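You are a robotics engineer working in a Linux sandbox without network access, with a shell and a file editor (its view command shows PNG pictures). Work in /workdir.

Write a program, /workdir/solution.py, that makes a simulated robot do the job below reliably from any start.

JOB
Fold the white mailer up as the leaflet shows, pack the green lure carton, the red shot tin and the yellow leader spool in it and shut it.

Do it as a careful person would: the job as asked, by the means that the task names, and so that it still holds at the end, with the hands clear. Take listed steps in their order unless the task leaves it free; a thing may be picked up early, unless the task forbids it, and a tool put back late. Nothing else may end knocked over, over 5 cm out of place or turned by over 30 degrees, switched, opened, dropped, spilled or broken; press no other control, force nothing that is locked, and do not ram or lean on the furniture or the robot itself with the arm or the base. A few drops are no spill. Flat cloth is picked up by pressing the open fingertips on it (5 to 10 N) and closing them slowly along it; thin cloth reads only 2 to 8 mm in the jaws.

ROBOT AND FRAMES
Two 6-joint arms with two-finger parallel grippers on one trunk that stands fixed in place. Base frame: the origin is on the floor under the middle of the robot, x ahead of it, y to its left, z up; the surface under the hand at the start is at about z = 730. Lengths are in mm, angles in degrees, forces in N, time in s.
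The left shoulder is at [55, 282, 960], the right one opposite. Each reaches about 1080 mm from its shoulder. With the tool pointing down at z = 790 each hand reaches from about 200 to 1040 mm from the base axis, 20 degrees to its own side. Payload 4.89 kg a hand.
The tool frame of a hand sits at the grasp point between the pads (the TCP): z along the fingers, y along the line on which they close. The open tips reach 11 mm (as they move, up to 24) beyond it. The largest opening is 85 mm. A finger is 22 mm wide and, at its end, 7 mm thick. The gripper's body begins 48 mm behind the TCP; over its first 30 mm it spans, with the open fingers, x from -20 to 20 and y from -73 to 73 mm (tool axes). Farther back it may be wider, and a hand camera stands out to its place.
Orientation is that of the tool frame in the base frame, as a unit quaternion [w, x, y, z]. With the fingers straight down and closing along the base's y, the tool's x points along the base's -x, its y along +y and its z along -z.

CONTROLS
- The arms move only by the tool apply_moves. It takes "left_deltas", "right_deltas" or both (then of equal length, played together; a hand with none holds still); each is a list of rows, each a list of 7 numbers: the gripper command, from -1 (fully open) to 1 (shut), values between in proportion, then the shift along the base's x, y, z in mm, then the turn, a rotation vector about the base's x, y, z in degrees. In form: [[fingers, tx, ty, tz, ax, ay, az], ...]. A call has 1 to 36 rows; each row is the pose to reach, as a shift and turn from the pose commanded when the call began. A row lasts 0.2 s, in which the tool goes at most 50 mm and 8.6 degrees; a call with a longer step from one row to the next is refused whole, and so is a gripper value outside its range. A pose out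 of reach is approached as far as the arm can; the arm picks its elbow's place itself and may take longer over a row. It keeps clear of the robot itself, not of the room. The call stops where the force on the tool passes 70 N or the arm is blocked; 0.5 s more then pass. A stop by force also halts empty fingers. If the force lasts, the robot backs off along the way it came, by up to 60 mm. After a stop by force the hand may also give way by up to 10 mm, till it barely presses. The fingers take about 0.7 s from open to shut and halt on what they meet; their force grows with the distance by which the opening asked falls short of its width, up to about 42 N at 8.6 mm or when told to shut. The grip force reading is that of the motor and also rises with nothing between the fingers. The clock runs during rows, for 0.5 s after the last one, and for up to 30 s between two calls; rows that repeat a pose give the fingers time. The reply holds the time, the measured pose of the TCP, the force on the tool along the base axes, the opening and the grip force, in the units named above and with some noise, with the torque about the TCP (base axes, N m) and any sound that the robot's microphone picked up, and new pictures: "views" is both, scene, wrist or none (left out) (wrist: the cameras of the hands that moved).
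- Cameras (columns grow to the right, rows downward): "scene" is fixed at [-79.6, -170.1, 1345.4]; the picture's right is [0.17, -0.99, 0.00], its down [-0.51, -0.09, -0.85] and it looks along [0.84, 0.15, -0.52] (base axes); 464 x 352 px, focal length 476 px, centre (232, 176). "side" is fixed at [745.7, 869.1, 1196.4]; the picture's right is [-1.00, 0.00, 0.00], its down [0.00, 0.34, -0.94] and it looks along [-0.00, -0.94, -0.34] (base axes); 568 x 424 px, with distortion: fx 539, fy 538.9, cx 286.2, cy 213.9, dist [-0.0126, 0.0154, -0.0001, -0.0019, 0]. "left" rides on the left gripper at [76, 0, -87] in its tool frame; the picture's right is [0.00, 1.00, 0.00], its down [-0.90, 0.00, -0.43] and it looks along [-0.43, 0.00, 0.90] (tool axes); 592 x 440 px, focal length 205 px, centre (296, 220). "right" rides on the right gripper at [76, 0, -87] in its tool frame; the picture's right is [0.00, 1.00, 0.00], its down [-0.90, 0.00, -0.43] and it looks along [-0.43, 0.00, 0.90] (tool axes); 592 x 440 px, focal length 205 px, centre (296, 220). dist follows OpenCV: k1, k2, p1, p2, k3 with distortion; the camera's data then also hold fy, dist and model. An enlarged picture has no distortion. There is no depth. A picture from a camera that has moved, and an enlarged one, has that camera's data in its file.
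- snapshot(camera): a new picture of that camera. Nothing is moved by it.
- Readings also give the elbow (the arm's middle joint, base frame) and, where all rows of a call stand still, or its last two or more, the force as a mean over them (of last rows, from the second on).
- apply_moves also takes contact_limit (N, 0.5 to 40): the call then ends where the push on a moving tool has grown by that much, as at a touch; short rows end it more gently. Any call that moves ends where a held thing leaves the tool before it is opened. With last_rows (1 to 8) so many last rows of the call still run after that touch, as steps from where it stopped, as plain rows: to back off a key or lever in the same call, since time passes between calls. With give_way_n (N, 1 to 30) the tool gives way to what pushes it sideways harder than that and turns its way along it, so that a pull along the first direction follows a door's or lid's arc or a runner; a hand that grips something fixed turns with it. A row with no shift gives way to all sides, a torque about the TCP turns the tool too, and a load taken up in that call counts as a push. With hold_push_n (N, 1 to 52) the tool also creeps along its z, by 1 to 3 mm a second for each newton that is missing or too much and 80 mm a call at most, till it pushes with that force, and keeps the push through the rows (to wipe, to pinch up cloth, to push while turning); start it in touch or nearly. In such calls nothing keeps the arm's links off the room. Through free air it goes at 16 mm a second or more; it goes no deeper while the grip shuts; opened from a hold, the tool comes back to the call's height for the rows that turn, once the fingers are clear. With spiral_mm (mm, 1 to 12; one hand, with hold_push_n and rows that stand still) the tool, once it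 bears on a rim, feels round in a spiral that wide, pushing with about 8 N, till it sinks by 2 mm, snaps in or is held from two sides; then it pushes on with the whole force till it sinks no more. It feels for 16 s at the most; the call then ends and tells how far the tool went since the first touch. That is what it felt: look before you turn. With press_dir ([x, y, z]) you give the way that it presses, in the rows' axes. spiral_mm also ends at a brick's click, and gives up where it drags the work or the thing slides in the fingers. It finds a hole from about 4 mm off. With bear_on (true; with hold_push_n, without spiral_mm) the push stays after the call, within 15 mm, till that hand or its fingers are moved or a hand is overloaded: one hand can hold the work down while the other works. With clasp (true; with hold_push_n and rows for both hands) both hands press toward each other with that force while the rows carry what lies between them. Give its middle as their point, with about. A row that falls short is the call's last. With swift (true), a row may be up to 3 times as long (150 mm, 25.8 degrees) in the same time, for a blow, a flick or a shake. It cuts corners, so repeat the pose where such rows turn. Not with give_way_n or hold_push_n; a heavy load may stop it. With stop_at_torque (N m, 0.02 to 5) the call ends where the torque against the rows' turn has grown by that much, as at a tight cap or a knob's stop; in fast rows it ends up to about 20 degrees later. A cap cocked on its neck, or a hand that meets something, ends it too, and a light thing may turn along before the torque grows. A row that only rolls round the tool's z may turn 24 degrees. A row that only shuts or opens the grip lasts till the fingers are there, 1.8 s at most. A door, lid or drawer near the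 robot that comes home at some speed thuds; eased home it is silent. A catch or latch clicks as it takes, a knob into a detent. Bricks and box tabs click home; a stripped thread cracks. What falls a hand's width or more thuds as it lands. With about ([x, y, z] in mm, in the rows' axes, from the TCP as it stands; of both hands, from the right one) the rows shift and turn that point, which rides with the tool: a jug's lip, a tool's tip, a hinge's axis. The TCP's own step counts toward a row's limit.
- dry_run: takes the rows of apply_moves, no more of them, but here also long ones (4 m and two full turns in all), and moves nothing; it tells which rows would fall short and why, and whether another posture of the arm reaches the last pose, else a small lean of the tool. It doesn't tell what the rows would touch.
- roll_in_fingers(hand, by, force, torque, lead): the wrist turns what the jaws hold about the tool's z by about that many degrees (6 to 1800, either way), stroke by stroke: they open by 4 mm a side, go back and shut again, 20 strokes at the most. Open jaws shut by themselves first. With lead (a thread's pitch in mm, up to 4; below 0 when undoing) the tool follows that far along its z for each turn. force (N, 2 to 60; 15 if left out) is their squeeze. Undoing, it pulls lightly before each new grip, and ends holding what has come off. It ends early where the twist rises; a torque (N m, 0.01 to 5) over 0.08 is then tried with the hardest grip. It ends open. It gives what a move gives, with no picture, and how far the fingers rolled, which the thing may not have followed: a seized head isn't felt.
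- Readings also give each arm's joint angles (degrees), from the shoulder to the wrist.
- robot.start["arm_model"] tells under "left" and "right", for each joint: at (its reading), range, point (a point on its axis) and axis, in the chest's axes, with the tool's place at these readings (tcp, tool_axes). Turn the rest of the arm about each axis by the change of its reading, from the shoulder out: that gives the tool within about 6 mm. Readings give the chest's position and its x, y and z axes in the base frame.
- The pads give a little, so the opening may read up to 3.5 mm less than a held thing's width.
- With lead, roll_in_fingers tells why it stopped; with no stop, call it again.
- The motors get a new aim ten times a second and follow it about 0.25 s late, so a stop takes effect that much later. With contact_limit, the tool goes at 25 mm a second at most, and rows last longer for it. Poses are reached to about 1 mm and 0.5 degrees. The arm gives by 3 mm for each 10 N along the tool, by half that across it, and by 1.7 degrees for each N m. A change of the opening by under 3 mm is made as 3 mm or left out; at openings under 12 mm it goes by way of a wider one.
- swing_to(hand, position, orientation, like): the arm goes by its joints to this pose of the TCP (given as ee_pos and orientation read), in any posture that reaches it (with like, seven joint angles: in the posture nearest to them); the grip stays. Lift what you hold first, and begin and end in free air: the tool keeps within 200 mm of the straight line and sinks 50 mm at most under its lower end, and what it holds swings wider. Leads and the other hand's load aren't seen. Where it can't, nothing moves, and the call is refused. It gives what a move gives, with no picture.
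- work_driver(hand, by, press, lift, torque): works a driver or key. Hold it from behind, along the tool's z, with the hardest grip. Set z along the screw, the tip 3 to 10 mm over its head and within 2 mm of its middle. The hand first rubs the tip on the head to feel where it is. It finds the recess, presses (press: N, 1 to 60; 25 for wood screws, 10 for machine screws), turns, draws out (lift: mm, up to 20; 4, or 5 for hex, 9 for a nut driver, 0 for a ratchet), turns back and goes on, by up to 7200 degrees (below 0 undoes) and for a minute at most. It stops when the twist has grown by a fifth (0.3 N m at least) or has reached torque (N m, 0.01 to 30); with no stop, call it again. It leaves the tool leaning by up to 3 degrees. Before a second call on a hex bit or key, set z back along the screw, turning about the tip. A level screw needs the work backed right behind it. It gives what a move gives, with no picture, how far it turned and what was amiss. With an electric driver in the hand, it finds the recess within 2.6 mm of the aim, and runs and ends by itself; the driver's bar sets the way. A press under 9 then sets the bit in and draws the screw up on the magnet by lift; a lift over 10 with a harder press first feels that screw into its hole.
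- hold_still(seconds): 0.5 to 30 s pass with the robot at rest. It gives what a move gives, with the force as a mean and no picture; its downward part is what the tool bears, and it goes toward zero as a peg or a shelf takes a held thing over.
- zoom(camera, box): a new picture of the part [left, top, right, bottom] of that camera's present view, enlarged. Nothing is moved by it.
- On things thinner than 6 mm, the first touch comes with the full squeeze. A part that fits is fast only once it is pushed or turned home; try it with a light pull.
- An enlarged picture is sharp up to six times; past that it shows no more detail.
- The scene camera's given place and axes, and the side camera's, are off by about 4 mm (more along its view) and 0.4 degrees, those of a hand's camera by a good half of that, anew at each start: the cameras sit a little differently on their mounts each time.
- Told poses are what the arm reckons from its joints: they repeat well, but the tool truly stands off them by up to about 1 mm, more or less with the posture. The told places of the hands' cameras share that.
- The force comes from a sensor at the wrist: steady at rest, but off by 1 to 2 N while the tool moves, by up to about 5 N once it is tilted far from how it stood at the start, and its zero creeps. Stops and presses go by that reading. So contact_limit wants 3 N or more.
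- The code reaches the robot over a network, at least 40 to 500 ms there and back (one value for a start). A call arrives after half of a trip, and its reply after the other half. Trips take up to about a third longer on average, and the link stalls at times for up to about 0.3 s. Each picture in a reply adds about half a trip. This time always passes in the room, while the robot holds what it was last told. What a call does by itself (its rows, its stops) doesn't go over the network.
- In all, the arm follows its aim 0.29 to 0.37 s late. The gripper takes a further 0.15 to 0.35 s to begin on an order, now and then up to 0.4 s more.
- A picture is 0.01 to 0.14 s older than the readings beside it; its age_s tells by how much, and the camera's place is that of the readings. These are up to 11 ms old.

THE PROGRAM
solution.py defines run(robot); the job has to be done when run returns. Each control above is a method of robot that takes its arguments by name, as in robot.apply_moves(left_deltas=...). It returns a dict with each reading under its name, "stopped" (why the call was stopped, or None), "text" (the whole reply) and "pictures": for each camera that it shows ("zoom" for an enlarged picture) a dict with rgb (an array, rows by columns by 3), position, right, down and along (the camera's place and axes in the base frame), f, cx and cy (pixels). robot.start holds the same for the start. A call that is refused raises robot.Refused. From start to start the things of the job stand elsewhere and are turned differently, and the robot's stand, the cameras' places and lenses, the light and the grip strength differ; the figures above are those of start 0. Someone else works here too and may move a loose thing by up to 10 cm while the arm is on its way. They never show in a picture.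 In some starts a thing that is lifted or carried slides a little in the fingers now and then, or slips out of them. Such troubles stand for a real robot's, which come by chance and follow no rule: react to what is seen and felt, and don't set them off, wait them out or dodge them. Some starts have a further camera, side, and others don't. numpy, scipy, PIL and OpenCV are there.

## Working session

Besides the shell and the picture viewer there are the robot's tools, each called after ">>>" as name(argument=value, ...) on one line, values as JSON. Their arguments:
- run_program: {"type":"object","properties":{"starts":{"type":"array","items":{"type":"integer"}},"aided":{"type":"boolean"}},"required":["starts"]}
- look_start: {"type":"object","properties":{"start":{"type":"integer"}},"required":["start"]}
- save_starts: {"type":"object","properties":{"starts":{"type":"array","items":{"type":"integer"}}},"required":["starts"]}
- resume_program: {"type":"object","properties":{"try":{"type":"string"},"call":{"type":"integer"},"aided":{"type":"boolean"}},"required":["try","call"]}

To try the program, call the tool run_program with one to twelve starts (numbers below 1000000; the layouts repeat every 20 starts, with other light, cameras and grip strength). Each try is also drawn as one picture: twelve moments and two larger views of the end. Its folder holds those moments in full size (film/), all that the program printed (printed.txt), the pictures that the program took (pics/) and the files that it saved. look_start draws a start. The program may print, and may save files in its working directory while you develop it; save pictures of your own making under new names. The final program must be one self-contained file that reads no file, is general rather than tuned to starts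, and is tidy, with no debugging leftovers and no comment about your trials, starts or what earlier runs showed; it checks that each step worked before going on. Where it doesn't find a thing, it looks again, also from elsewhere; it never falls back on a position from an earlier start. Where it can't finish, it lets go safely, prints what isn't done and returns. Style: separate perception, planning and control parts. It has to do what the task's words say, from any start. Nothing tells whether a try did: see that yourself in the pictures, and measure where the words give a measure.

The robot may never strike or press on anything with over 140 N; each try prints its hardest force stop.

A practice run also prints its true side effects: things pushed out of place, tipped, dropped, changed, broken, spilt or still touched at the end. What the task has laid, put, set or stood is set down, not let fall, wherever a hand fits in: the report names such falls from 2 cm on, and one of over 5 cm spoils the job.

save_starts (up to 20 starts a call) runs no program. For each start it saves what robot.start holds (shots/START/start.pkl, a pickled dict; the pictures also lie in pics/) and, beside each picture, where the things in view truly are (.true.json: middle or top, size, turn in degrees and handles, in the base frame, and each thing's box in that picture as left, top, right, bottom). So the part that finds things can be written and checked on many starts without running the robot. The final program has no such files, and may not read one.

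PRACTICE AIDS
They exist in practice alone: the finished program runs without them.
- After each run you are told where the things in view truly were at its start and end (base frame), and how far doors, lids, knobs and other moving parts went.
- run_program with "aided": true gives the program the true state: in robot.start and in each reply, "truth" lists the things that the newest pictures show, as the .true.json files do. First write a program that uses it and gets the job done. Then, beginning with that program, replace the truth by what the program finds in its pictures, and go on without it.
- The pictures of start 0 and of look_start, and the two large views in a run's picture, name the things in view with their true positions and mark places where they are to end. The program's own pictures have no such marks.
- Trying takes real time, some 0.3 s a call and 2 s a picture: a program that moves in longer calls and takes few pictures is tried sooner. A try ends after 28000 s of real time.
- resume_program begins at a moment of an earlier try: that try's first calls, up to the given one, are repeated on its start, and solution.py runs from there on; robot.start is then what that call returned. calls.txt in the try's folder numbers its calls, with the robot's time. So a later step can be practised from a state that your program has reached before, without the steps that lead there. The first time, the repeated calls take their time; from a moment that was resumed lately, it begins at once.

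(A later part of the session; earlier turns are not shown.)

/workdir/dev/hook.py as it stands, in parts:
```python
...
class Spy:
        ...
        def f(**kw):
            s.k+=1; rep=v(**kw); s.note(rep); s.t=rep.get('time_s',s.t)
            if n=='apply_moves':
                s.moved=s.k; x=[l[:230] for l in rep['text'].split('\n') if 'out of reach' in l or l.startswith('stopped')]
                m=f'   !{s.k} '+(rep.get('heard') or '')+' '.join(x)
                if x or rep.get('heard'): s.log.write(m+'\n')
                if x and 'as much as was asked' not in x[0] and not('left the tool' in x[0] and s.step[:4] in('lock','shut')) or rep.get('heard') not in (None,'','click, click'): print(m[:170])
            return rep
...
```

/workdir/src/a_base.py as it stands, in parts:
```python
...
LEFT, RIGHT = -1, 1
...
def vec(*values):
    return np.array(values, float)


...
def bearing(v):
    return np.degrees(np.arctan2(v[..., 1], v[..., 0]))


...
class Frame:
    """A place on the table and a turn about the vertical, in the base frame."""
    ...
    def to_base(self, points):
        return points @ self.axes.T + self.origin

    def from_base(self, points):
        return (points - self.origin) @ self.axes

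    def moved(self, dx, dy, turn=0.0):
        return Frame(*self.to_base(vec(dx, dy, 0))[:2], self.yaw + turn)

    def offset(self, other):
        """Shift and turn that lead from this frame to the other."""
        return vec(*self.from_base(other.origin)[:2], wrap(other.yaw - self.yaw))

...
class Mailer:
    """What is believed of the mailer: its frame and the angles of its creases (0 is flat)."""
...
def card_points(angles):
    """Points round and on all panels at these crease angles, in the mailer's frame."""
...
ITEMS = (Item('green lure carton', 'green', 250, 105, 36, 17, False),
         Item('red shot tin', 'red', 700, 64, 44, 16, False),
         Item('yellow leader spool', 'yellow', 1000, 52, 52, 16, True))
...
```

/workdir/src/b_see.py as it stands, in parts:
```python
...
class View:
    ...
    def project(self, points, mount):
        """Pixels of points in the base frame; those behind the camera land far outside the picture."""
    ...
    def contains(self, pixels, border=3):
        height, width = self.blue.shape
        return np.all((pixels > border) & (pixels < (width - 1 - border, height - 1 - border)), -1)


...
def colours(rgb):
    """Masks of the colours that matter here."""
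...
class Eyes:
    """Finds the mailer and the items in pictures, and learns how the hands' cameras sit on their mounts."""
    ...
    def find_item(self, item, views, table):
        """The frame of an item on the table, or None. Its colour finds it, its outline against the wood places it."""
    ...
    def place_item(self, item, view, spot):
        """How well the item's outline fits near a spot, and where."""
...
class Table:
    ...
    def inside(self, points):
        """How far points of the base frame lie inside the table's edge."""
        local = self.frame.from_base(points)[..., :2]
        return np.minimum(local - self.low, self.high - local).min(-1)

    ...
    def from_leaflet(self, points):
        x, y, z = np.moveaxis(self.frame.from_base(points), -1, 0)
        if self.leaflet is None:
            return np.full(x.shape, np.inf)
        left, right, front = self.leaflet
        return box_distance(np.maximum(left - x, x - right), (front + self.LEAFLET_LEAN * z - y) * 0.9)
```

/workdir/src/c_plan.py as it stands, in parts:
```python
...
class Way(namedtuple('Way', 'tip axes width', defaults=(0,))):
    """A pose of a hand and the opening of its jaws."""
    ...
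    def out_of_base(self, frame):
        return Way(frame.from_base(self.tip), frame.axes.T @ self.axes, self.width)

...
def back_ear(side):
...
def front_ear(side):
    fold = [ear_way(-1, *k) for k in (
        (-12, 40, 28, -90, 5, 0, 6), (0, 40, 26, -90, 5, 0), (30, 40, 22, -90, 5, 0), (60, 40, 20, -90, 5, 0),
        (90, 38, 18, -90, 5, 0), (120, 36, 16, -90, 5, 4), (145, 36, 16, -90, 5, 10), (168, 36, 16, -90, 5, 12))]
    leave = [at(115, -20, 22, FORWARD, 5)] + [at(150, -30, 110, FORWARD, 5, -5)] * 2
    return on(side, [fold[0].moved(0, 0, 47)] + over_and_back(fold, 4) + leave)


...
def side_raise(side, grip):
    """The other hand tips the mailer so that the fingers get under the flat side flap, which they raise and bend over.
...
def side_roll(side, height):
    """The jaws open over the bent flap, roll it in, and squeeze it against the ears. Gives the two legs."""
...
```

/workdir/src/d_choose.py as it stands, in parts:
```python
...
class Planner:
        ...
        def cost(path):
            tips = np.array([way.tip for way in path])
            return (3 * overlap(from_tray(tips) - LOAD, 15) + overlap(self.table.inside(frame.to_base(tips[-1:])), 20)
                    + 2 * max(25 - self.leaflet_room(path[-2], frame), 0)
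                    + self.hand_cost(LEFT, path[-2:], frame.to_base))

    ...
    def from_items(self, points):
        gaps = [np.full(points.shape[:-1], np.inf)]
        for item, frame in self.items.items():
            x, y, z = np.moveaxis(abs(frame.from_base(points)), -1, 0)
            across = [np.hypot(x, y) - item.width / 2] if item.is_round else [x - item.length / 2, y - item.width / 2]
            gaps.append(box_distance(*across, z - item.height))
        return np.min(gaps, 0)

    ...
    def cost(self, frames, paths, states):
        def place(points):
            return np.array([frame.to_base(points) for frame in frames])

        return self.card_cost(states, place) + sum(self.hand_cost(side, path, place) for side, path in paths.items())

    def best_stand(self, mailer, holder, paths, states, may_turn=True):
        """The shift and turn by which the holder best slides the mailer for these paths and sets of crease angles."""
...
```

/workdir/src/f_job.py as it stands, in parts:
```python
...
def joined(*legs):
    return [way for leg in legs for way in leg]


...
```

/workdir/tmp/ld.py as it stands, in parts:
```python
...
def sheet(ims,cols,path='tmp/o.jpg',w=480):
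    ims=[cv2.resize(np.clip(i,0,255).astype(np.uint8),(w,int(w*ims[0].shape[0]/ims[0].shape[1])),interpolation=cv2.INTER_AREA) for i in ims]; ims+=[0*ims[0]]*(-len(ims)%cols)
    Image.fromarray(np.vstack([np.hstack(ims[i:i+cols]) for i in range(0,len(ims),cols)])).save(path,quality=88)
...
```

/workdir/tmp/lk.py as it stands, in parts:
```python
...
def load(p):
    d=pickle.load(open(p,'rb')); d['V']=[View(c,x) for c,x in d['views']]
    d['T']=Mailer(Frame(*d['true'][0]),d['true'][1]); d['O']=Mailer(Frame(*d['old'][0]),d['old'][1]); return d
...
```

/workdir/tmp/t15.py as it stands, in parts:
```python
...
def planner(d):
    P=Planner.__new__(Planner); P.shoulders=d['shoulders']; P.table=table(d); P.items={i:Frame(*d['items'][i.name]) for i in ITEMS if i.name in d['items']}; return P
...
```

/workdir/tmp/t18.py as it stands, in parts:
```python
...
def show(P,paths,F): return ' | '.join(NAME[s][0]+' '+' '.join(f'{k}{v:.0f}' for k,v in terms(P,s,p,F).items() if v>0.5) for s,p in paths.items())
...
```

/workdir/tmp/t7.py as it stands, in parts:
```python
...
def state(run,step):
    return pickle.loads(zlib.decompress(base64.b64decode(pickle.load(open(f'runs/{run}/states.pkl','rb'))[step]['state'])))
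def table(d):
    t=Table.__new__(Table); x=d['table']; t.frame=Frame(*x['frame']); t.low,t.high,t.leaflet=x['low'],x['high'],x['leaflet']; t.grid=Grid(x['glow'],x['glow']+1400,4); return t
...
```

```bash
cd /workdir
sed -n '/--- 11/,/--- 12/p' runs/058_start158/moves.txt | cut -c1-210; sed -n '/--- 12/,$p' runs/058_start158/moves.txt | head -16 | cut -c1-150; ls runs/058_start158/pics | grep png | sed -n '62,85p' | tr '\n' ' '; sed -n '/--- 3/,/--- 5/p' runs/058_start64/moves.txt | grep -A3 -B1 "slide\|--- 4" | cut -c1-210
```

```text
--- 11 packing the red shot tin
144 t286.5 l*[-149.7  -50.5  170.2] e[ 0.3 -0.5  0.2] F[ 0.3 -1.1  0.1] w85.0 | r*[179.8  39.7 170.2] e[-0.2 -0.3  0.2] F[-0.3 -0.3 -0.2] w85.0
   look146 reckon[ 0.2 -0.6  0.4] | vision[-0.9  0.7 -0. ] li-37(nan) a0.80 || RBE90 RT92 RO90 RI87 LBE90 LT92 LO90 LI87 LFE90
149 t290.8 l*[-267.6 -304.7  109.9] e[-0.1 -0.  -0.1] F[1.4 0.1 0.9] w85.0 | r [180.3  39.4 170.2] e[-0.4 -0.6  0.2] F[-0.3 -0.4  0. ] w85.0
151 t294.1 l*[-339.9 -394.4   43.9] e[0.2 0.3 0.6] F[-1.8 -2.5  0.4] w58.1 | r [180.3  39.5 170.2] e[-0.5 -0.6  0.2] F[-0.5  0.   0.1] w85.0
153 t296.9 l*[-339.8 -396.6    8.6] e[-0.1 -0.1  0.2] F[-2.4 -2.3  0.3] w58.1 | r [180.3  39.5 170.2] e[-0.5 -0.6  0.2] F[-0.3 -0.4 -0.2] w85.0
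154 t299.2 l*[-339.7 -396.5    8.6] e[-0.  -0.1  0.2] F[-2.6 -1.8  0.9] w44.1 | r [180.3  39.5 170.2] e[-0.5 -0.6  0.2] F[-0.5 -0.6  0. ] w85.0
155 t303.7 l*[-175.8  -10.5  112.8] e[ 0.2 -0.5  0.5] F[2.7 0.9 1.7] w44.1 | r [180.3  39.3 170.2] e[-0.5 -0.8  0.2] F[-0.7 -0.5  0. ] w85.0
   !156 left hand out of reach, approached as far as the arm can: row 6 (row 6: the arm would meet the other arm; short by 16.0 mm and 0.0 degrees)
156 t305.8 l*[-60.9  -3.5 112.6] e[0. 0. 0.] F[1.9 0.7 2. ] w44.1 | r [180.3  39.5 170.1] e[-0.5 -0.6  0.1] F[-0.7 -0.5 -0.2] w85.0
   !160 left hand out of reach, approached as far as the arm can: row 4 (row 4: the arm would meet the other arm; short by 5.0 mm and 0.0 degrees)
160 t308.3 l*[-61.1  -3.8 108.3] e[0. 0. 0.] F[2.1 1.  2.4] w44.1 | r [180.3  39.5 170.1] e[0. 0. 0.] F[-0.7 -0.7  0. ] w85.0
   !161 left hand out of reach, approached as far as the arm can: row 1 (row 1: the arm would meet the other arm; short by 3.0 mm and 0.0 degrees)
161 t309.4 l*[-61.1  -3.8 108.3] e[0. 0. 0.] F[2.2 1.1 2.1] w44.1 | r [180.3  39.5 170.2] e[0.  0.  0.1] F[-1.  -0.6  0. ] w85.0
162 t312.1 l*[-150.2  -49.8  170.5] e[-0.2  0.2  0.5] F[ 0.7 -0.6  0.2] w85.0 | r*[179.6  40.2 170.1] e[-0.4  0.2  0.1] F[-0.4 -0.6  0. ] w85.0
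   look164 reckon[-0.6  0.5 -0.2] | vision[-1.4  0.4 -0.4] li-38(nan) a0.77 || RBE90 RT92 RO90 RI87 LBE90 LT92 LO90 LI87 LFE90
--- 12 packing the yellow leader spool
--- 12 packing the yellow leader spool
167 t315.2 l*[-150.5  -49.6  170.5] e[-0.5  0.4  0.5] F[ 0.9 -0.8  0.3] w85.0 | r*[179.7  40.2 170.2] e[-0.3  0.2  0.2] F[ 0.2  0.2 -0.3] w85.0
   look169 reckon[-1.4  0.4 -0.4] | vision[-1.4  0.4 -0.3] li-38(nan) a0.77 || RBE90 RT92 RO90 RI87 LBE90 LT92 LO90 LI87 LFE90
172 t319.5 l*[-226.4 -339.9  109.8] e[-0.4  0.3 -0.2] F[1.  0.3 0.8] w85.0 | r [179.8  39.9 170.2] e[-0.3  0.2  0.2] F[-0.1  0.1  0. ] w85.0
176 t322.3 l*[-226.4 -339.8  109.8] e[-0.4  0.4 -0.2] F[1.1 0.5 0.7] w85.0 | r [179.8  39.9 170.2] e[-0.2  0.3  0.2] F[-0.2  0.1 -0.4] w85.0
180 t325.1 l*[-125.2 -222.1  110. ] e[-0.3 -0.1  0. ] F[ 1.  -0.1  0.9] w85.0 | r [179.9  39.9 170.2] e[-0.1  0.2  0.2] F[-0.1  0.1 -0.2] w85.0
189 t334.5 l*[-149.7  -49.9  169.4] e[ 0.3  0.1 -0.6] F[ 0.2 -0.6  0.5] w85.0 | r*[179.8  39.5 169.8] e[-0.2 -0.5 -0.2] F[0.1 0.4 0.3] w85.0
   look191 reckon[-1.4  0.4 -0.3] | vision[-1.4  0.7 -0.3] li-38(nan) a0.76 || RBE90 RT92 RO90 RI87 LBE90 LT92 LO90 LI87 LFE90
194 t338.8 l*[-225.8 -340.3  110.2] e[ 0.5 -0.   0.2] F[1.3 0.6 1. ] w85.0 | r [179.7  39.  169.9] e[-0.3 -0.6 -0.1] F[-0.2  0.3  0.1] w85.0
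198 t341.7 l*[-225.8 -340.1  110.2] e[0.4 0.2 0.2] F[1.3 0.1 1. ] w85.0 | r [179.7  39.  169.9] e[-0.3 -0.6 -0.1] F[-0.2  0.6  0.3] w85.0
202 t344.5 l*[-125.  -222.3  110.1] e[-0.  -0.2  0.1] F[0.7 0.5 0.4] w85.0 | r [179.8  39.  169.9] e[-0.2 -0.6 -0.1] F[-0.1  0.1  0.1] w85.0
211 t354.1 l*[-150.3  -49.9  169.5] e[-0.3  0.1 -0.5] F[ 0.5 -1.2  0.7] w85.0 | r*[180.5  40.3 170.2] e[0.5 0.3 0.2] F[ 0.1 -0.1  0.1] w85.0
   look213 reckon[-1.4  0.7 -0.3] | vision[-1.5  0.5 -0.4] li-38(nan) a0.76 || RBE90 RT92 RO90 RI87 LBE90 LT92 LO90 LI87 LFE90
216 t358.3 l*[-224.9 -340.2  109.9] e[ 0.1  0.5 -0.1] F[1.1 0.5 0.7] w85.0 | r [180.5  41.  170.3] e[0.5 0.2 0.3] F[ 0.2 -0.3  0.2] w85.0
220 t361.1 l*[-224.9 -340.1  109.9] e[ 0.1  0.6 -0.1] F[ 1.4 -0.1  0.5] w85.0 | r [180.5  41.  170.3] e[0.5 0.2 0.3] F[-0.1  0.1  0.3] w85.0
224 t363.9 l*[-123.8 -222.   109.9] e[ 0.3  0.4 -0.1] F[ 1.1 -0.2  0.9] w85.0 | r [180.5  41.1 170.2] e[0.5 0.3 0.2] F[ 0.  -0.1 -0.1] w85.0
184_left.png 190_scene.png 191_left.png 192_right.png 196_left.png 197_right.png 198_left.png 199_right.png 201_left.png 202_right.png 203_left.png 204_right.png 206_left.png 207_right.png 208_scene.png 210_left.png 211_right.png 212_scene.png 214_left.png 215_right.png 216_scene.png 217_scene.png 218_left.png 219_right.png    look29 reckon[ 1.2 -0.4 -0.2] | vision[ 0.7 -0.6 -0.2] ba39(39) a0.92 || ba39 fr90
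   slide [ 23. -84.  -0.]
30 t52.6 l*[-30.7 -68.4  28.8] e[-0.9 -0.1  1.4] F[ 1.7 -0.2  4.1] w3.1 | r*[ 34.5 272.7  99.8] e[-0.5 -0.4  0.5] F[1.1 0.1 0.5] w0.0
31 t58.1 l [-30.9 -68.8  28.9] e[-1.  -0.5  1.5] F[-0.9 -2.   3.2] w3.1 | r*[25.3 39.3 53.9] e[0.3 0.7 0. ] F[3.5 3.8 1.7] w0.0
32 t59.8 l [-30.7 -70.1  28.8] e[-0.9 -1.8  1.4] F[-3.  -5.2  3.7] w3.1 | r*[24.4 12.4 35.1] e[-0.6  8.7 14.4] F[ 8.8 19.1 41. ] w0.0
--
   look41 reckon[ 1.  -0.4 -0.7] | vision[ 0.9 -0.1 -0.5] ba85(85) li-37(-38) a0.92 || li-38 ba85 RBE-36 LBE-36 fr90
--- 4 folding the right ears
42 t78.1 l*[-79.   69.8  33.2] e[ 2.7 -3.8  3.2] F[  6.6 -12.6  10. ] w15.2 | r*[111.3 -54.  170.5] e[-0.  -0.6  0.5] F[1.  0.2 1.2] w84.9
48 t87.6 l*[-149.7  -50.1  169.3] e[ 0.3 -0.1 -0.7] F[0.2 0.3 0.2] w85.2 | r*[179.4  40.3 169.7] e[-0.6  0.3 -0.3] F[0.3 0.8 0.7] w84.9
   look50 reckon[ 14.8 -62.  -41.1] | vision[ 0.1 -0.3 -0.2] ba81(81) fr55(56) li-37(-38) a0.91 || li-38 ba81 LBE-36 fr56
--
   look57 reckon[ 3.3 -0.7 -0.2] | vision[ 1.5  0.1 -0.5] ba79(81) li-38(-40) a0.85 || li-40 ba81 LBE-29 fr89
   slide [ 29.  -4. -51.]
58 t104.3 l [-27.3 -56.9  29.9] e[ 0.4  0.5 -0.1] F[-0.6  0.9  0.7] w2.8 | r*[151.  117.6  46.4] e[-0.9  0.2  0.4] F[1.1 0.6 0.8] w0.0
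61 t122.0 l [-27.4 -57.   30. ] e[ 0.4  0.4 -0. ] F[-1.   0.2  0.5] w2.8 | r*[149.1 -29.5 110.2] e[-0.9  0.5  0.2] F[0.3 0.7 0.4] w0.0
   look63 reckon[ 1.8  0.7 -0.5] | vision[ 1.1  2.  -0.7] ba80(80) li-38(nan) RBE92(92) RFE89(90) a0.85 || ba80 RBE92 RFE90 fr89
```

```bash
cd /workdir; cat > tmp/t21.py <<'E'
exec(open('tmp/t18.py').read().split("if __name__=='x'")[0])
r='058_start158'; d=state(r,12); P=planner(d); T=P.table; print(T.low,T.high,T.leaflet,d['items'],T.frame.offset(Frame(*d['frame'])))
d1=state(r,1); print(d1['items'])
E=Eyes(); E.mounts=d['mounts']
ims=[]
for n in ('206_left','210_left','214_left'):
    v=pic(r,n); f=E.find_item(ITEMS[2],[v],T); print(n,f and (f.x,f.y),E.place_item(ITEMS[2],v,vec(316,650))[0], T.inside(vec(316,650,730)))
    px=v.project(vec(316,650,746)[None],np.zeros(6))[0].astype(int); print(px, v.rgb[px[1]-10:px[1]+11:10,px[0]-12] if v.contains(px,20) else '')
    m=colours(v.rgb); ims+=[v.rgb,np.dstack([m['yellow'],m['wood'],m['white']])*255.]
ims+=[pic(r,'208_scene').rgb,pic(r,'190_scene').rgb]
sheet(ims,4,w=400)
E
python3 tmp/t21.py
```

```text
[-350.4 -111.2] [257.1 349.1] (np.float64(-564.4034071982232), np.float64(-144.40340719822328), np.float64(160.395318922152)) {} [137.   78.9 -48.9]
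{'green lure carton': (np.float64(317.4576809742077), np.float64(567.4546184102027), 171), 'red shot tin': (np.float64(431.05066343034804), np.float64(617.2791798137115), 138)}
206_left None 0.0 -65.94448864105186
[378 -74] 
210_left None 0.0 -65.94448864105186
[378 -74] 
214_left None 0.0 -65.94448864105186
[ 911 -396] 
```

View /workdir/tmp/o.jpg

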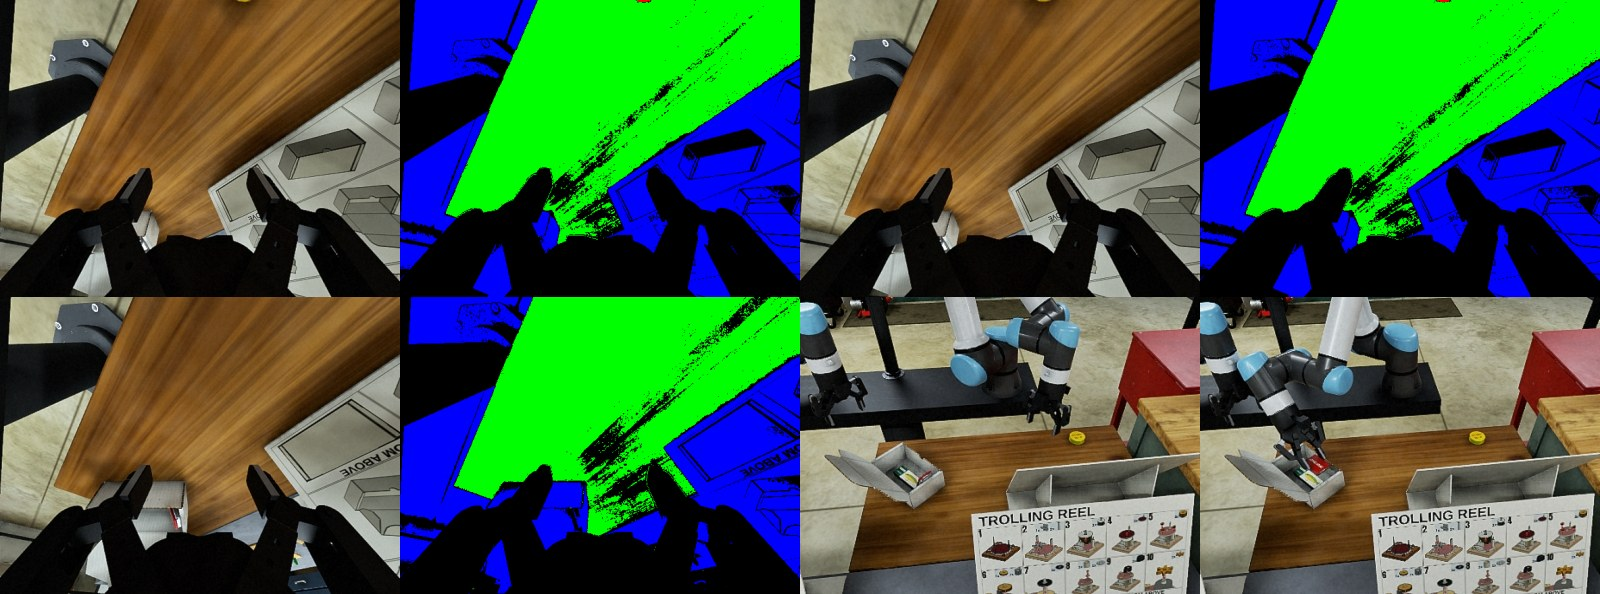

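```bash
cd /workdir; cat > tmp/t22.py <<'E'
exec(open('tmp/t18.py').read().split("if __name__=='x'")[0])
for r in ('058_start64','058_start84'):
  d=state(r,4); P=planner(d); M=Mailer(Frame(*d['frame']),d['angles']); print(P.table.low,P.table.high,np.array(P.table.leaflet),P.table.frame.offset(M.frame),{i.name:P.table.frame.offset(f) for i,f in P.items.items()})
  g=Way(*d['aims'][LEFT]).out_of_base(M.frame); legs=side_raise(RIGHT,g); w=joined(back_ear(RIGHT),front_ear(RIGHT),*(l[0] for l in legs),*side_roll(RIGHT,80)); paths={RIGHT:w,LEFT:joined(*(l[1] for l in legs))}
  s=P.best_stand(M,{LEFT:[g]},paths,(M.angles,)); F=M.frame.moved(*s); print(s,P.table.frame.offset(F))
  for m in (P.table.frame.offset(F),(-44,21,2),(-40,10,4),(-40,20,8),(-35,25,5),(-30,30,8),(-20,40,10)):
    F=P.table.frame.moved(*m); c=F.to_base(card_points(M.angles)); print(m,show(P,paths,F),'items',P.from_items(c).min().round(),'leaf',P.table.from_leaflet(c).min().round(),P.cost([F],paths,[M.angles]))
E
python3 tmp/t22.py; head -c 900 runs/058_start84/printed.txt; ls runs/058_start64/pics | grep png | sed -n 16,30p | tr '\n' ' '
```

```text
[-595.3 -184.2] [232.4 284.9] [-593.9 -173.9   84.2] [ 18.9 -85.   -3.5] {'green lure carton': array([-265.7,  -84.3,  -50.4]), 'red shot tin': array([-425. ,   -7.7,  165.6]), 'yellow leader spool': array([-471.1, -126.6,  135.6])}
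[-18.  78. -58.] [  5.7  -6.1 -61.5]
[  5.7  -6.1 -61.5] r  | l roll2 items 192.0 leaf 29.0 [3.2]
(-44, 21, 2) r strain5 | l  items 12.0 leaf -5.0 [53.5]
(-40, 10, 4) r strain7 | l  items 5.0 leaf -1.0 [51.1]
(-40, 20, 8) r strain22 | l  items 6.0 leaf -2.0 [95.3]
(-35, 25, 5) r strain16 | l  items 17.0 leaf 0.0 [71.7]
(-30, 30, 8) r strain33 | l  items 20.0 leaf 1.0 [120.]
(-20, 40, 10) r strain51 | l  items 31.0 leaf 7.0 [156.3]
[-596.5 -187.4] [231.5 284.8] [-593.8 -173.8   84.3] [ 25.5 -89.6  -3.3] {'green lure carton': array([-266.8,  -84.6,  -50.5]), 'red shot tin': array([-429.4,   -4.9,  165.5]), 'yellow leader spool': array([-474.3, -132.8,  135.5])}
[-24.  78. -58.] [  6.  -10.4 -61.3]
[  6.  -10.4 -61.3] r  | l roll2 items 191.0 leaf 28.0 [3.2]
(-44, 21, 2) r strain4 | l  items 13.0 leaf -5.0 [51.9]
(-40, 10, 4) r strain7 | l  items 6.0 leaf -1.0 [48.5]
(-40, 20, 8) r strain23 | l  items 7.0 leaf -1.0 [95.8]
(-35, 25, 5) r strain17 | l  items 18.0 leaf -0.0 [73.7]
(-30, 30, 8) r strain34 | l  items 21.0 leaf 1.0 [122.3]
(-20, 40, 10) r strain52 | l  items 32.0 leaf 8.0 [156.2]
FAILED folding the right ears 42 Failure('the mailer slipped from the fingers') ['<lambda>:1268', 'fold_ears:1518', 'slide_for:1796', 'slide_for:1349', 'require:1249']
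   now [ 17.  -13.9 -28.2] li-38 ba85 LBE-37 LO2 fr98 [14.0, 85.2]
   !47 left hand out of reach, approached as far as the arm can: row 1 (row 1: the arm can't take that pose from this posture; short by 0.0 mm and 4.0 degrees)
   look50 reckon[ 11.1 -71.2 -42.1] | vision[ 0.6  0.3 -0.3] ba82(82) fr56(56) li-38(-39) a0.86
FAILED folding the right ears 55 Failure('the mailer slipped from the fingers') ['<lambda>:1268', 'fold_ears:1518', 'slide_for:1796', 'slide_for:1349', 'require:1249']
   now [ 25.8 -34.9 -46.6] li-39 ba83 LBE-36 LO2 fr102 [23.2, 85.2]
   look66 reckon[ 18.3 -76.6 -56.6] | vision[ 0.2  0.4 -0.2] ba83(83) fr59(59) li-42(-39) a0.88
   !80 right hand out of reach, approached as far as the arm can: row 4 (row 050_left.png 051_right.png 054_scene.png 055_left.png 056_right.png 061_left.png 062_right.png 065_left.png 066_right.png 070_left.png 071_right.png 079_left.png 080_right.png 082_scene.png 083_left.png 
```

View /workdir/runs/058_start64/film.png

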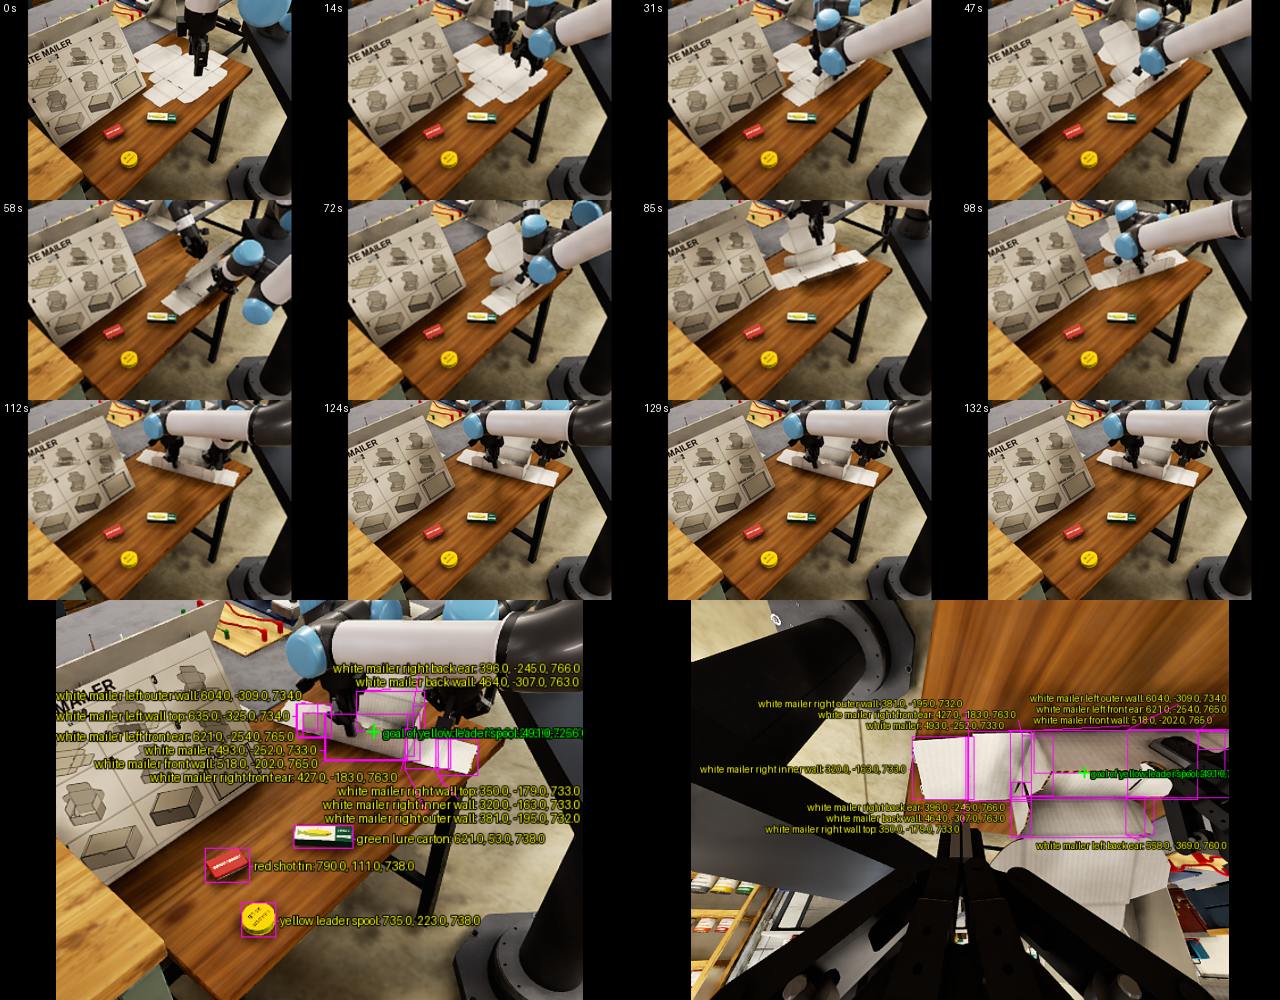

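```bash
cd /workdir; cat > tmp/t23.py <<'E'
exec(open('tmp/t18.py').read().split("if __name__=='x'")[0])
R={k:[] for k in (4,5,8,10)}
for r in sorted(glob.glob('runs/05*_start*')):
    if 'END' not in open(r+'/printed.txt').read(): continue
    r=r[5:]
    for k in R:
        try: d=state(r,k)
        except Exception: continue
        F=Frame(*d['frame']); R[k].append([bearing(F.from_base(d['shoulders'][s])) for s in (LEFT,RIGHT)])
for k,v in R.items(): v=np.array(v); print(k,len(v),'L',np.sort(v[:,0])[[0,1,2,-3,-2,-1]],'R',np.sort(v[:,1])[[0,1,2,-3,-2,-1]])
E
python3 tmp/t23.py; cat > tmp/t24.py <<'E'
exec(open('tmp/t18.py').read().split("if __name__=='x'")[0])
import json
for f in sorted(glob.glob('shots/1*/pics/*scene.json'))[:40]:
    j=json.load(open(f)); print(f.split('/')[1],np.round(j['position']).astype(int),end=' ')
E
python3 tmp/t24.py
```

```text
4 26 L [-100.5  -99.6  -96.3  -74.7  -73.4  -69.1] R [-16.4 -14.2 -12.7   6.4   7.7   9.2]
5 26 L [-121.9 -104.   -99.7  -74.5  -73.2  -69.1] R [-49.8 -20.5 -20.1  -0.2   5.4  10.1]
8 26 L [-154.9 -149.9 -121.5  -78.3  -74.6  -72.8] R [-70.5 -68.7 -49.4  10.   10.1  10.8]
10 26 L [-95.6 -93.4 -91.8 -77.5 -77.1 -72.5] R [-20.4 -17.7 -17.3   7.7   9.   11.1]
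1 [ 826  809 1453] 10 [1008  918 1716] 100 [ 762  759 1404] 101 [ 858  717 1559] 102 [1045  627 1400] 103 [1034  595 1428] 104 [ 709  765 1417] 105 [1008  561 1555] 106 [ 947  755 1498] 107 [  85 -152 1562] 108 [ -29 -187 1362] 109 [1061  966 1676] 11 [ 832  593 1517] 110 [-127  -71 1909] 111 [ 133 -236 1607] 112 [ 693  630 1466] 113 [ -55  108 1908] 114 [ 796  566 1576] 115 [ 750  518 1612] 116 [-178 -141 1416] 117 [ -28 -175 1403] 118 [1018  310 1605] 119 [  74  -32 1562] 12 [ 854 -700 1393] 120 [ 842  670 1500] 121 [-107  -60 1845] 122 [-352  -73 1577] 123 [ 946  609 1459] 124 [ 967 -546 1587] 125 [ 265  -56 1626] 126 [-444 -157 1541] 127 [ 969  698 1478] 128 [ 756  703 1942] 129 [  36  -59 1471] 13 [ 138  -67 1541] 130 [ 820  752 1408] 131 [ 956  535 1527] 132 [-134 -117 1316] 133 [1101  776 1364] 134 [ 925  525 1600] 
```

```bash
cd /workdir; wc -l src/*.py; cat mk.sh; cat src/d_choose.py
```

```text
  192 src/a_base.py
  386 src/b_see.py
  402 src/c_plan.py
  163 src/d_choose.py
   93 src/e_arms.py
  494 src/f_job.py
 1730 total
#!/bin/bash
# final:  ./mk.sh        dev: ./mk.sh dev [USE_TRUTH=1] [ZOOM=1] [UNTIL=99] [FROM=run:step]
cat src/*.py > solution.py
if [ "$1" = dev ]; then shift
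  cat dev/hook.py >> solution.py; printf 'USE_TRUTH=0\nZOOM=0\nUNTIL=99\nTRIES=3\n' >> solution.py
  for a in "$@"; do case $a in
    FROM=*) python3 - "${a#FROM=}" >> solution.py <<'P'
import pickle,sys,glob
r,k=sys.argv[1].split(':'); d=pickle.load(open(glob.glob(f'runs/{r}*/states.pkl')[0],'rb'))[int(k)]; print('STATE=',repr(d)); print('resume at call',d['k'],file=sys.stderr)
P
    ;; *.py) cat $a >> solution.py;; *) echo "$a" >> solution.py;; esac; done
fi
python3 -m py_compile solution.py


# ---- Where to work: reach and room -----------------------------------------------------------------------------------

def hand_balls(way):
    """Balls (middle, radius) that make up a hand: the fingers, their knuckles, the body, the camera, the wrist."""
    half = way.width / 2
    parts = [(0, s * y, back + shortfall(way.width) * (back < 50), radius) for s in (-1, 1) for y, back, radius in
             ((half + 2, 8, 9), (half + 4, 30, 13), (22 + half / 2, 58, 18), (40 + half / 4, 80, 21))]
    parts += [(0, 0, 125, 44), (0, 0, 190, 46), (72, 0, 122, 34), (0, 0, WRIST, 62)]
    return [(*(way.tip + way.axes @ (x, y, -back)), radius) for x, y, back, radius in parts]


class Planner:
    """Rates paths by reach and by the room round them, and so chooses where the mailer is to stand."""

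    NEAREST, FARTHEST = 294, 890        # the wrist's range from the axis of its arm
    ARM_OFFSET = 134                    # how far the wrist lies beside the plane of its arm
    ASKEW = 30                          # how far the mailer may stand turned against the table

    def __init__(self, start):
        chest = np.array(start['chest position'])
        self.shoulders = {side: chest + start['arm_model'][NAME[side]]['point'][0] for side in NAME}
        self.table, self.items = None, {}

    def strain(self, side, wrists):
        """By how much the worst of these wrist places is out of easy reach."""
        arm = wrists - self.shoulders[side]
        return np.maximum(overlap(np.linalg.norm(arm[..., :2], axis=-1), self.NEAREST),
                          overlap(self.FARTHEST - np.linalg.norm(arm, axis=-1), 0))

    def leaflet_room(self, way, frame):
        """The gap between the leaflet and a hand with its load."""
        balls = np.array(hand_balls(way) + [(*way.tip, LOAD)])
        return np.min(self.table.from_leaflet(frame.to_base(balls[:, :3])) - balls[:, 3])

    def eased(self, side, way, frame):
        """A pose in free air, shifted until it is clear of the leaflet and in easy reach."""
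        while self.table and self.leaflet_room(way, frame) < 20:
            way = way.moved(*-10 * self.table.frame.axes[:, 1] @ frame.axes)
        arm = frame.to_base(way.drawn_back(WRIST).tip) - self.shoulders[side]
        out = np.linalg.norm(arm[:2])
        wanted = np.clip(out, self.NEAREST, np.sqrt(self.FARTHEST ** 2 - arm[2] ** 2))
        return way.moved(*(vec(*arm[:2], 0) * (wanted / out - 1)) @ frame.axes)

    def rolls(self, side, path, place):
        """The wrist's roll along a path, and the heading that the camera has in the middle of the roll's range."""
        wrists = np.array([way.drawn_back(WRIST).tip for way in path])
        cameras = place(wrists + np.cross([way.axes[:, 1] for way in path], -Z)) - place(wrists)
        home = (self.shoulders[side] - place(wrists))[..., :2]
        aside = np.degrees(np.arcsin(np.minimum(self.ARM_OFFSET / np.linalg.norm(home, axis=-1), 1)))
        middle = bearing(home) - side * aside
        return wrap(bearing(cameras) - middle), middle

    def unwound(self, side, start, path, frame):
        """The path with a pose put in wherever the short way round would wind the wrist past its end."""
        rolls, middles = self.rolls(side, [start, *path], frame.to_base)
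        ways = []
        for last, way, turn in zip([start, *path], path, np.diff(rolls) + wrap(np.diff(middles))):
            if abs(turn) > 150:
                ways.append(Way((last.tip + way.tip) / 2, rot(Z, turn / 2) @ last.axes, way.width))
            ways.append(way)
        return ways

    def route(self, side, start, goal, frame):
        """The way to a pose through free air, bent round the leaflet and kept in easy reach."""
        ways = []
        for a, b in pairwise([start, *self.unwound(side, start, [goal], frame)]):
            count = max(int(np.linalg.norm(b.tip - a.tip) / 70) + 1, 4)
            ways += [a.toward(b, (k + 1) / count) for k in range(count)]
        return [self.eased(side, way, frame) for way in ways[:-1]] + [goal]

    def carry_route(self, start, over, frame):
        """The left hand's way with an item up to the height of the pose over the tray: by a gate, if one is clear."""
        def by(gate):
            low = over._replace(tip=vec(*gate, lifted.tip[2]))
            return [lifted, *self.route(LEFT, lifted, low, frame), low.at_height(over.tip[2])]

        def cost(path):
            tips = np.array([way.tip for way in path])
            return (3 * overlap(from_tray(tips) - LOAD, 15) + overlap(self.table.inside(frame.to_base(tips[-1:])), 20)
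                    + 2 * max(25 - self.leaflet_room(path[-2], frame), 0)
                    + self.hand_cost(LEFT, path[-2:], frame.to_base))

        lifted = start.moved(0, 0, CARRY_LOW)
        best = min(map(by, GATES), key=cost)
        return best if cost(best) < 25 else [start.at_height(over.tip[2])]

    def from_items(self, points):
        gaps = [np.full(points.shape[:-1], np.inf)]
        for item, frame in self.items.items():
            x, y, z = np.moveaxis(abs(frame.from_base(points)), -1, 0)
            across = [np.hypot(x, y) - item.width / 2] if item.is_round else [x - item.length / 2, y - item.width / 2]
            gaps.append(box_distance(*across, z - item.height))
        return np.min(gaps, 0)

    def hand_cost(self, side, path, place):
        """The cost of a path that `place` takes to the base frame, in one or several ways."""
        balls = np.array([ball for way in path for ball in hand_balls(way)])
        middles, radii = place(balls[:, :3]), balls[:, 3]
        trunk = box_distance(middles[..., 0] - 162, middles[..., 2] - TABLE - 100)
        behind, beside = self.table.from_neighbours(middles)
        bench = np.maximum(beside, middles[..., 2] - TABLE - 220)
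        return (3 * self.strain(side, place(np.array([way.drawn_back(WRIST).tip for way in path])))
                + 2 * overlap(self.table.from_leaflet(middles) - radii, 12)
                + 2 * overlap(self.from_items(middles) - radii, 8) + 3 * overlap(trunk - radii, 10)
                + 0.5 * overlap(behind - radii, 0) + 2 * overlap(behind - radii, -25) + 2 * overlap(bench - radii, 0)
                + 2 * overlap(175 - abs(self.rolls(side, path, place)[0]), 18))

    def card_cost(self, states, place):
        card = place(np.vstack([card_points(angles) for angles in states]))
        floor = place(np.insert(PANELS['floor'].outline, 2, 0, 1))
        crowding = 6 - self.from_items(card)
        return (np.maximum(crowding.max(-1), 0) + 0.5 * np.maximum(crowding, 0).sum(-1) / len(states)
                + 3 * overlap(self.table.from_leaflet(card), 8) + 3 * overlap(self.table.inside(floor), 12))

    def cost(self, frames, paths, states):
        def place(points):
            return np.array([frame.to_base(points) for frame in frames])

        return self.card_cost(states, place) + sum(self.hand_cost(side, path, place) for side, path in paths.items())

    def best_stand(self, mailer, holder, paths, states, may_turn=True):
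        """The shift and turn by which the holder best slides the mailer for these paths and sets of crease angles."""
        paths = {side: list({way.tip.tobytes(): way for way in path + holder.get(side, [])}.values())
                 for side, path in paths.items()}
        best = np.zeros(3)
        for steps, count in ((vec(36, 36, 18), 3), (vec(24, 24, 10), 2), (vec(12, 12, 6), 2), (vec(6, 6, 3), 1)):
            moves = best + steps * (1, 1, may_turn) * (np.indices((2 * count + 1,) * 3).reshape(3, -1).T - count)
            halfway = [mailer.frame.moved(*move / 2) for move in moves]
            costs = (self.cost([mailer.frame.moved(*move) for move in moves], paths, states)
                     + self.cost(halfway, holder, [mailer.angles]) / 2
                     + 0.05 * np.hypot(*moves.T[:2]) + 0.15 * abs(moves[:, 2]) + 3 * moves.any(1)
                     + np.maximum(abs(wrap(mailer.frame.yaw + moves[:, 2] - self.table.frame.yaw)) - self.ASKEW, 0))
            best = moves[costs.argmin()]
        return best

    def best_grasp(self, item, place, mailer, height, tried):
        """The left hand's grasp of an item that lies at `place`, unlike those tried, and its turn in the mailer."""
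        def cost(grasp, turn):
            take, put = grasp.way.in_base(place), in_mailer(grasp, turn, height).opened(grasp.span + 6)
            rolls, _ = self.rolls(LEFT, [take, put.in_base(mailer.frame)], np.asarray)
            balls = np.array(hand_balls(take.out_of_base(mailer.frame)) + hand_balls(put))
            return (self.hand_cost(LEFT, [take, take.moved(0, 0, CARRY_LOW)], np.asarray) + grasp.effort
                    + 3 * self.strain(LEFT, mailer.frame.to_base(put.drawn_back(WRIST).tip)[None])
                    + 2 * overlap(from_tray(balls[:, :3]) - balls[:, 3], 0)
                    + 2 * overlap(175 - abs(rolls), 20) + 0.04 * abs(rolls[0] - rolls[1])
                    + sum(max(15 - np.linalg.norm(take.turn_to(old)), 0) for old in tried))

        return min(product(item_grasps(item), (0, 180)), key=lambda choice: cost(*choice))


def from_tray(points):
    """Distance from the walls of the folded mailer and from its lid, which leans back."""
    x, y, z = abs(points[:, 0]), points[:, 1], points[:, 2]
    walls = np.maximum(box_distance(x - 96, abs(y) - 58, z - 66), -box_distance(x - 84, abs(y) - 54))
    _, inward, radius = ((points - LID_HINGE) @ lid_turn(120)).T
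    return np.minimum(walls, box_distance(x - 135, abs(inward) - 2, abs(radius - 83) - 83))


def overlap(gaps, margin):
    """By how much the least of the gaps falls short of a margin."""
    return np.maximum(margin - gaps.min(-1), 0)
```

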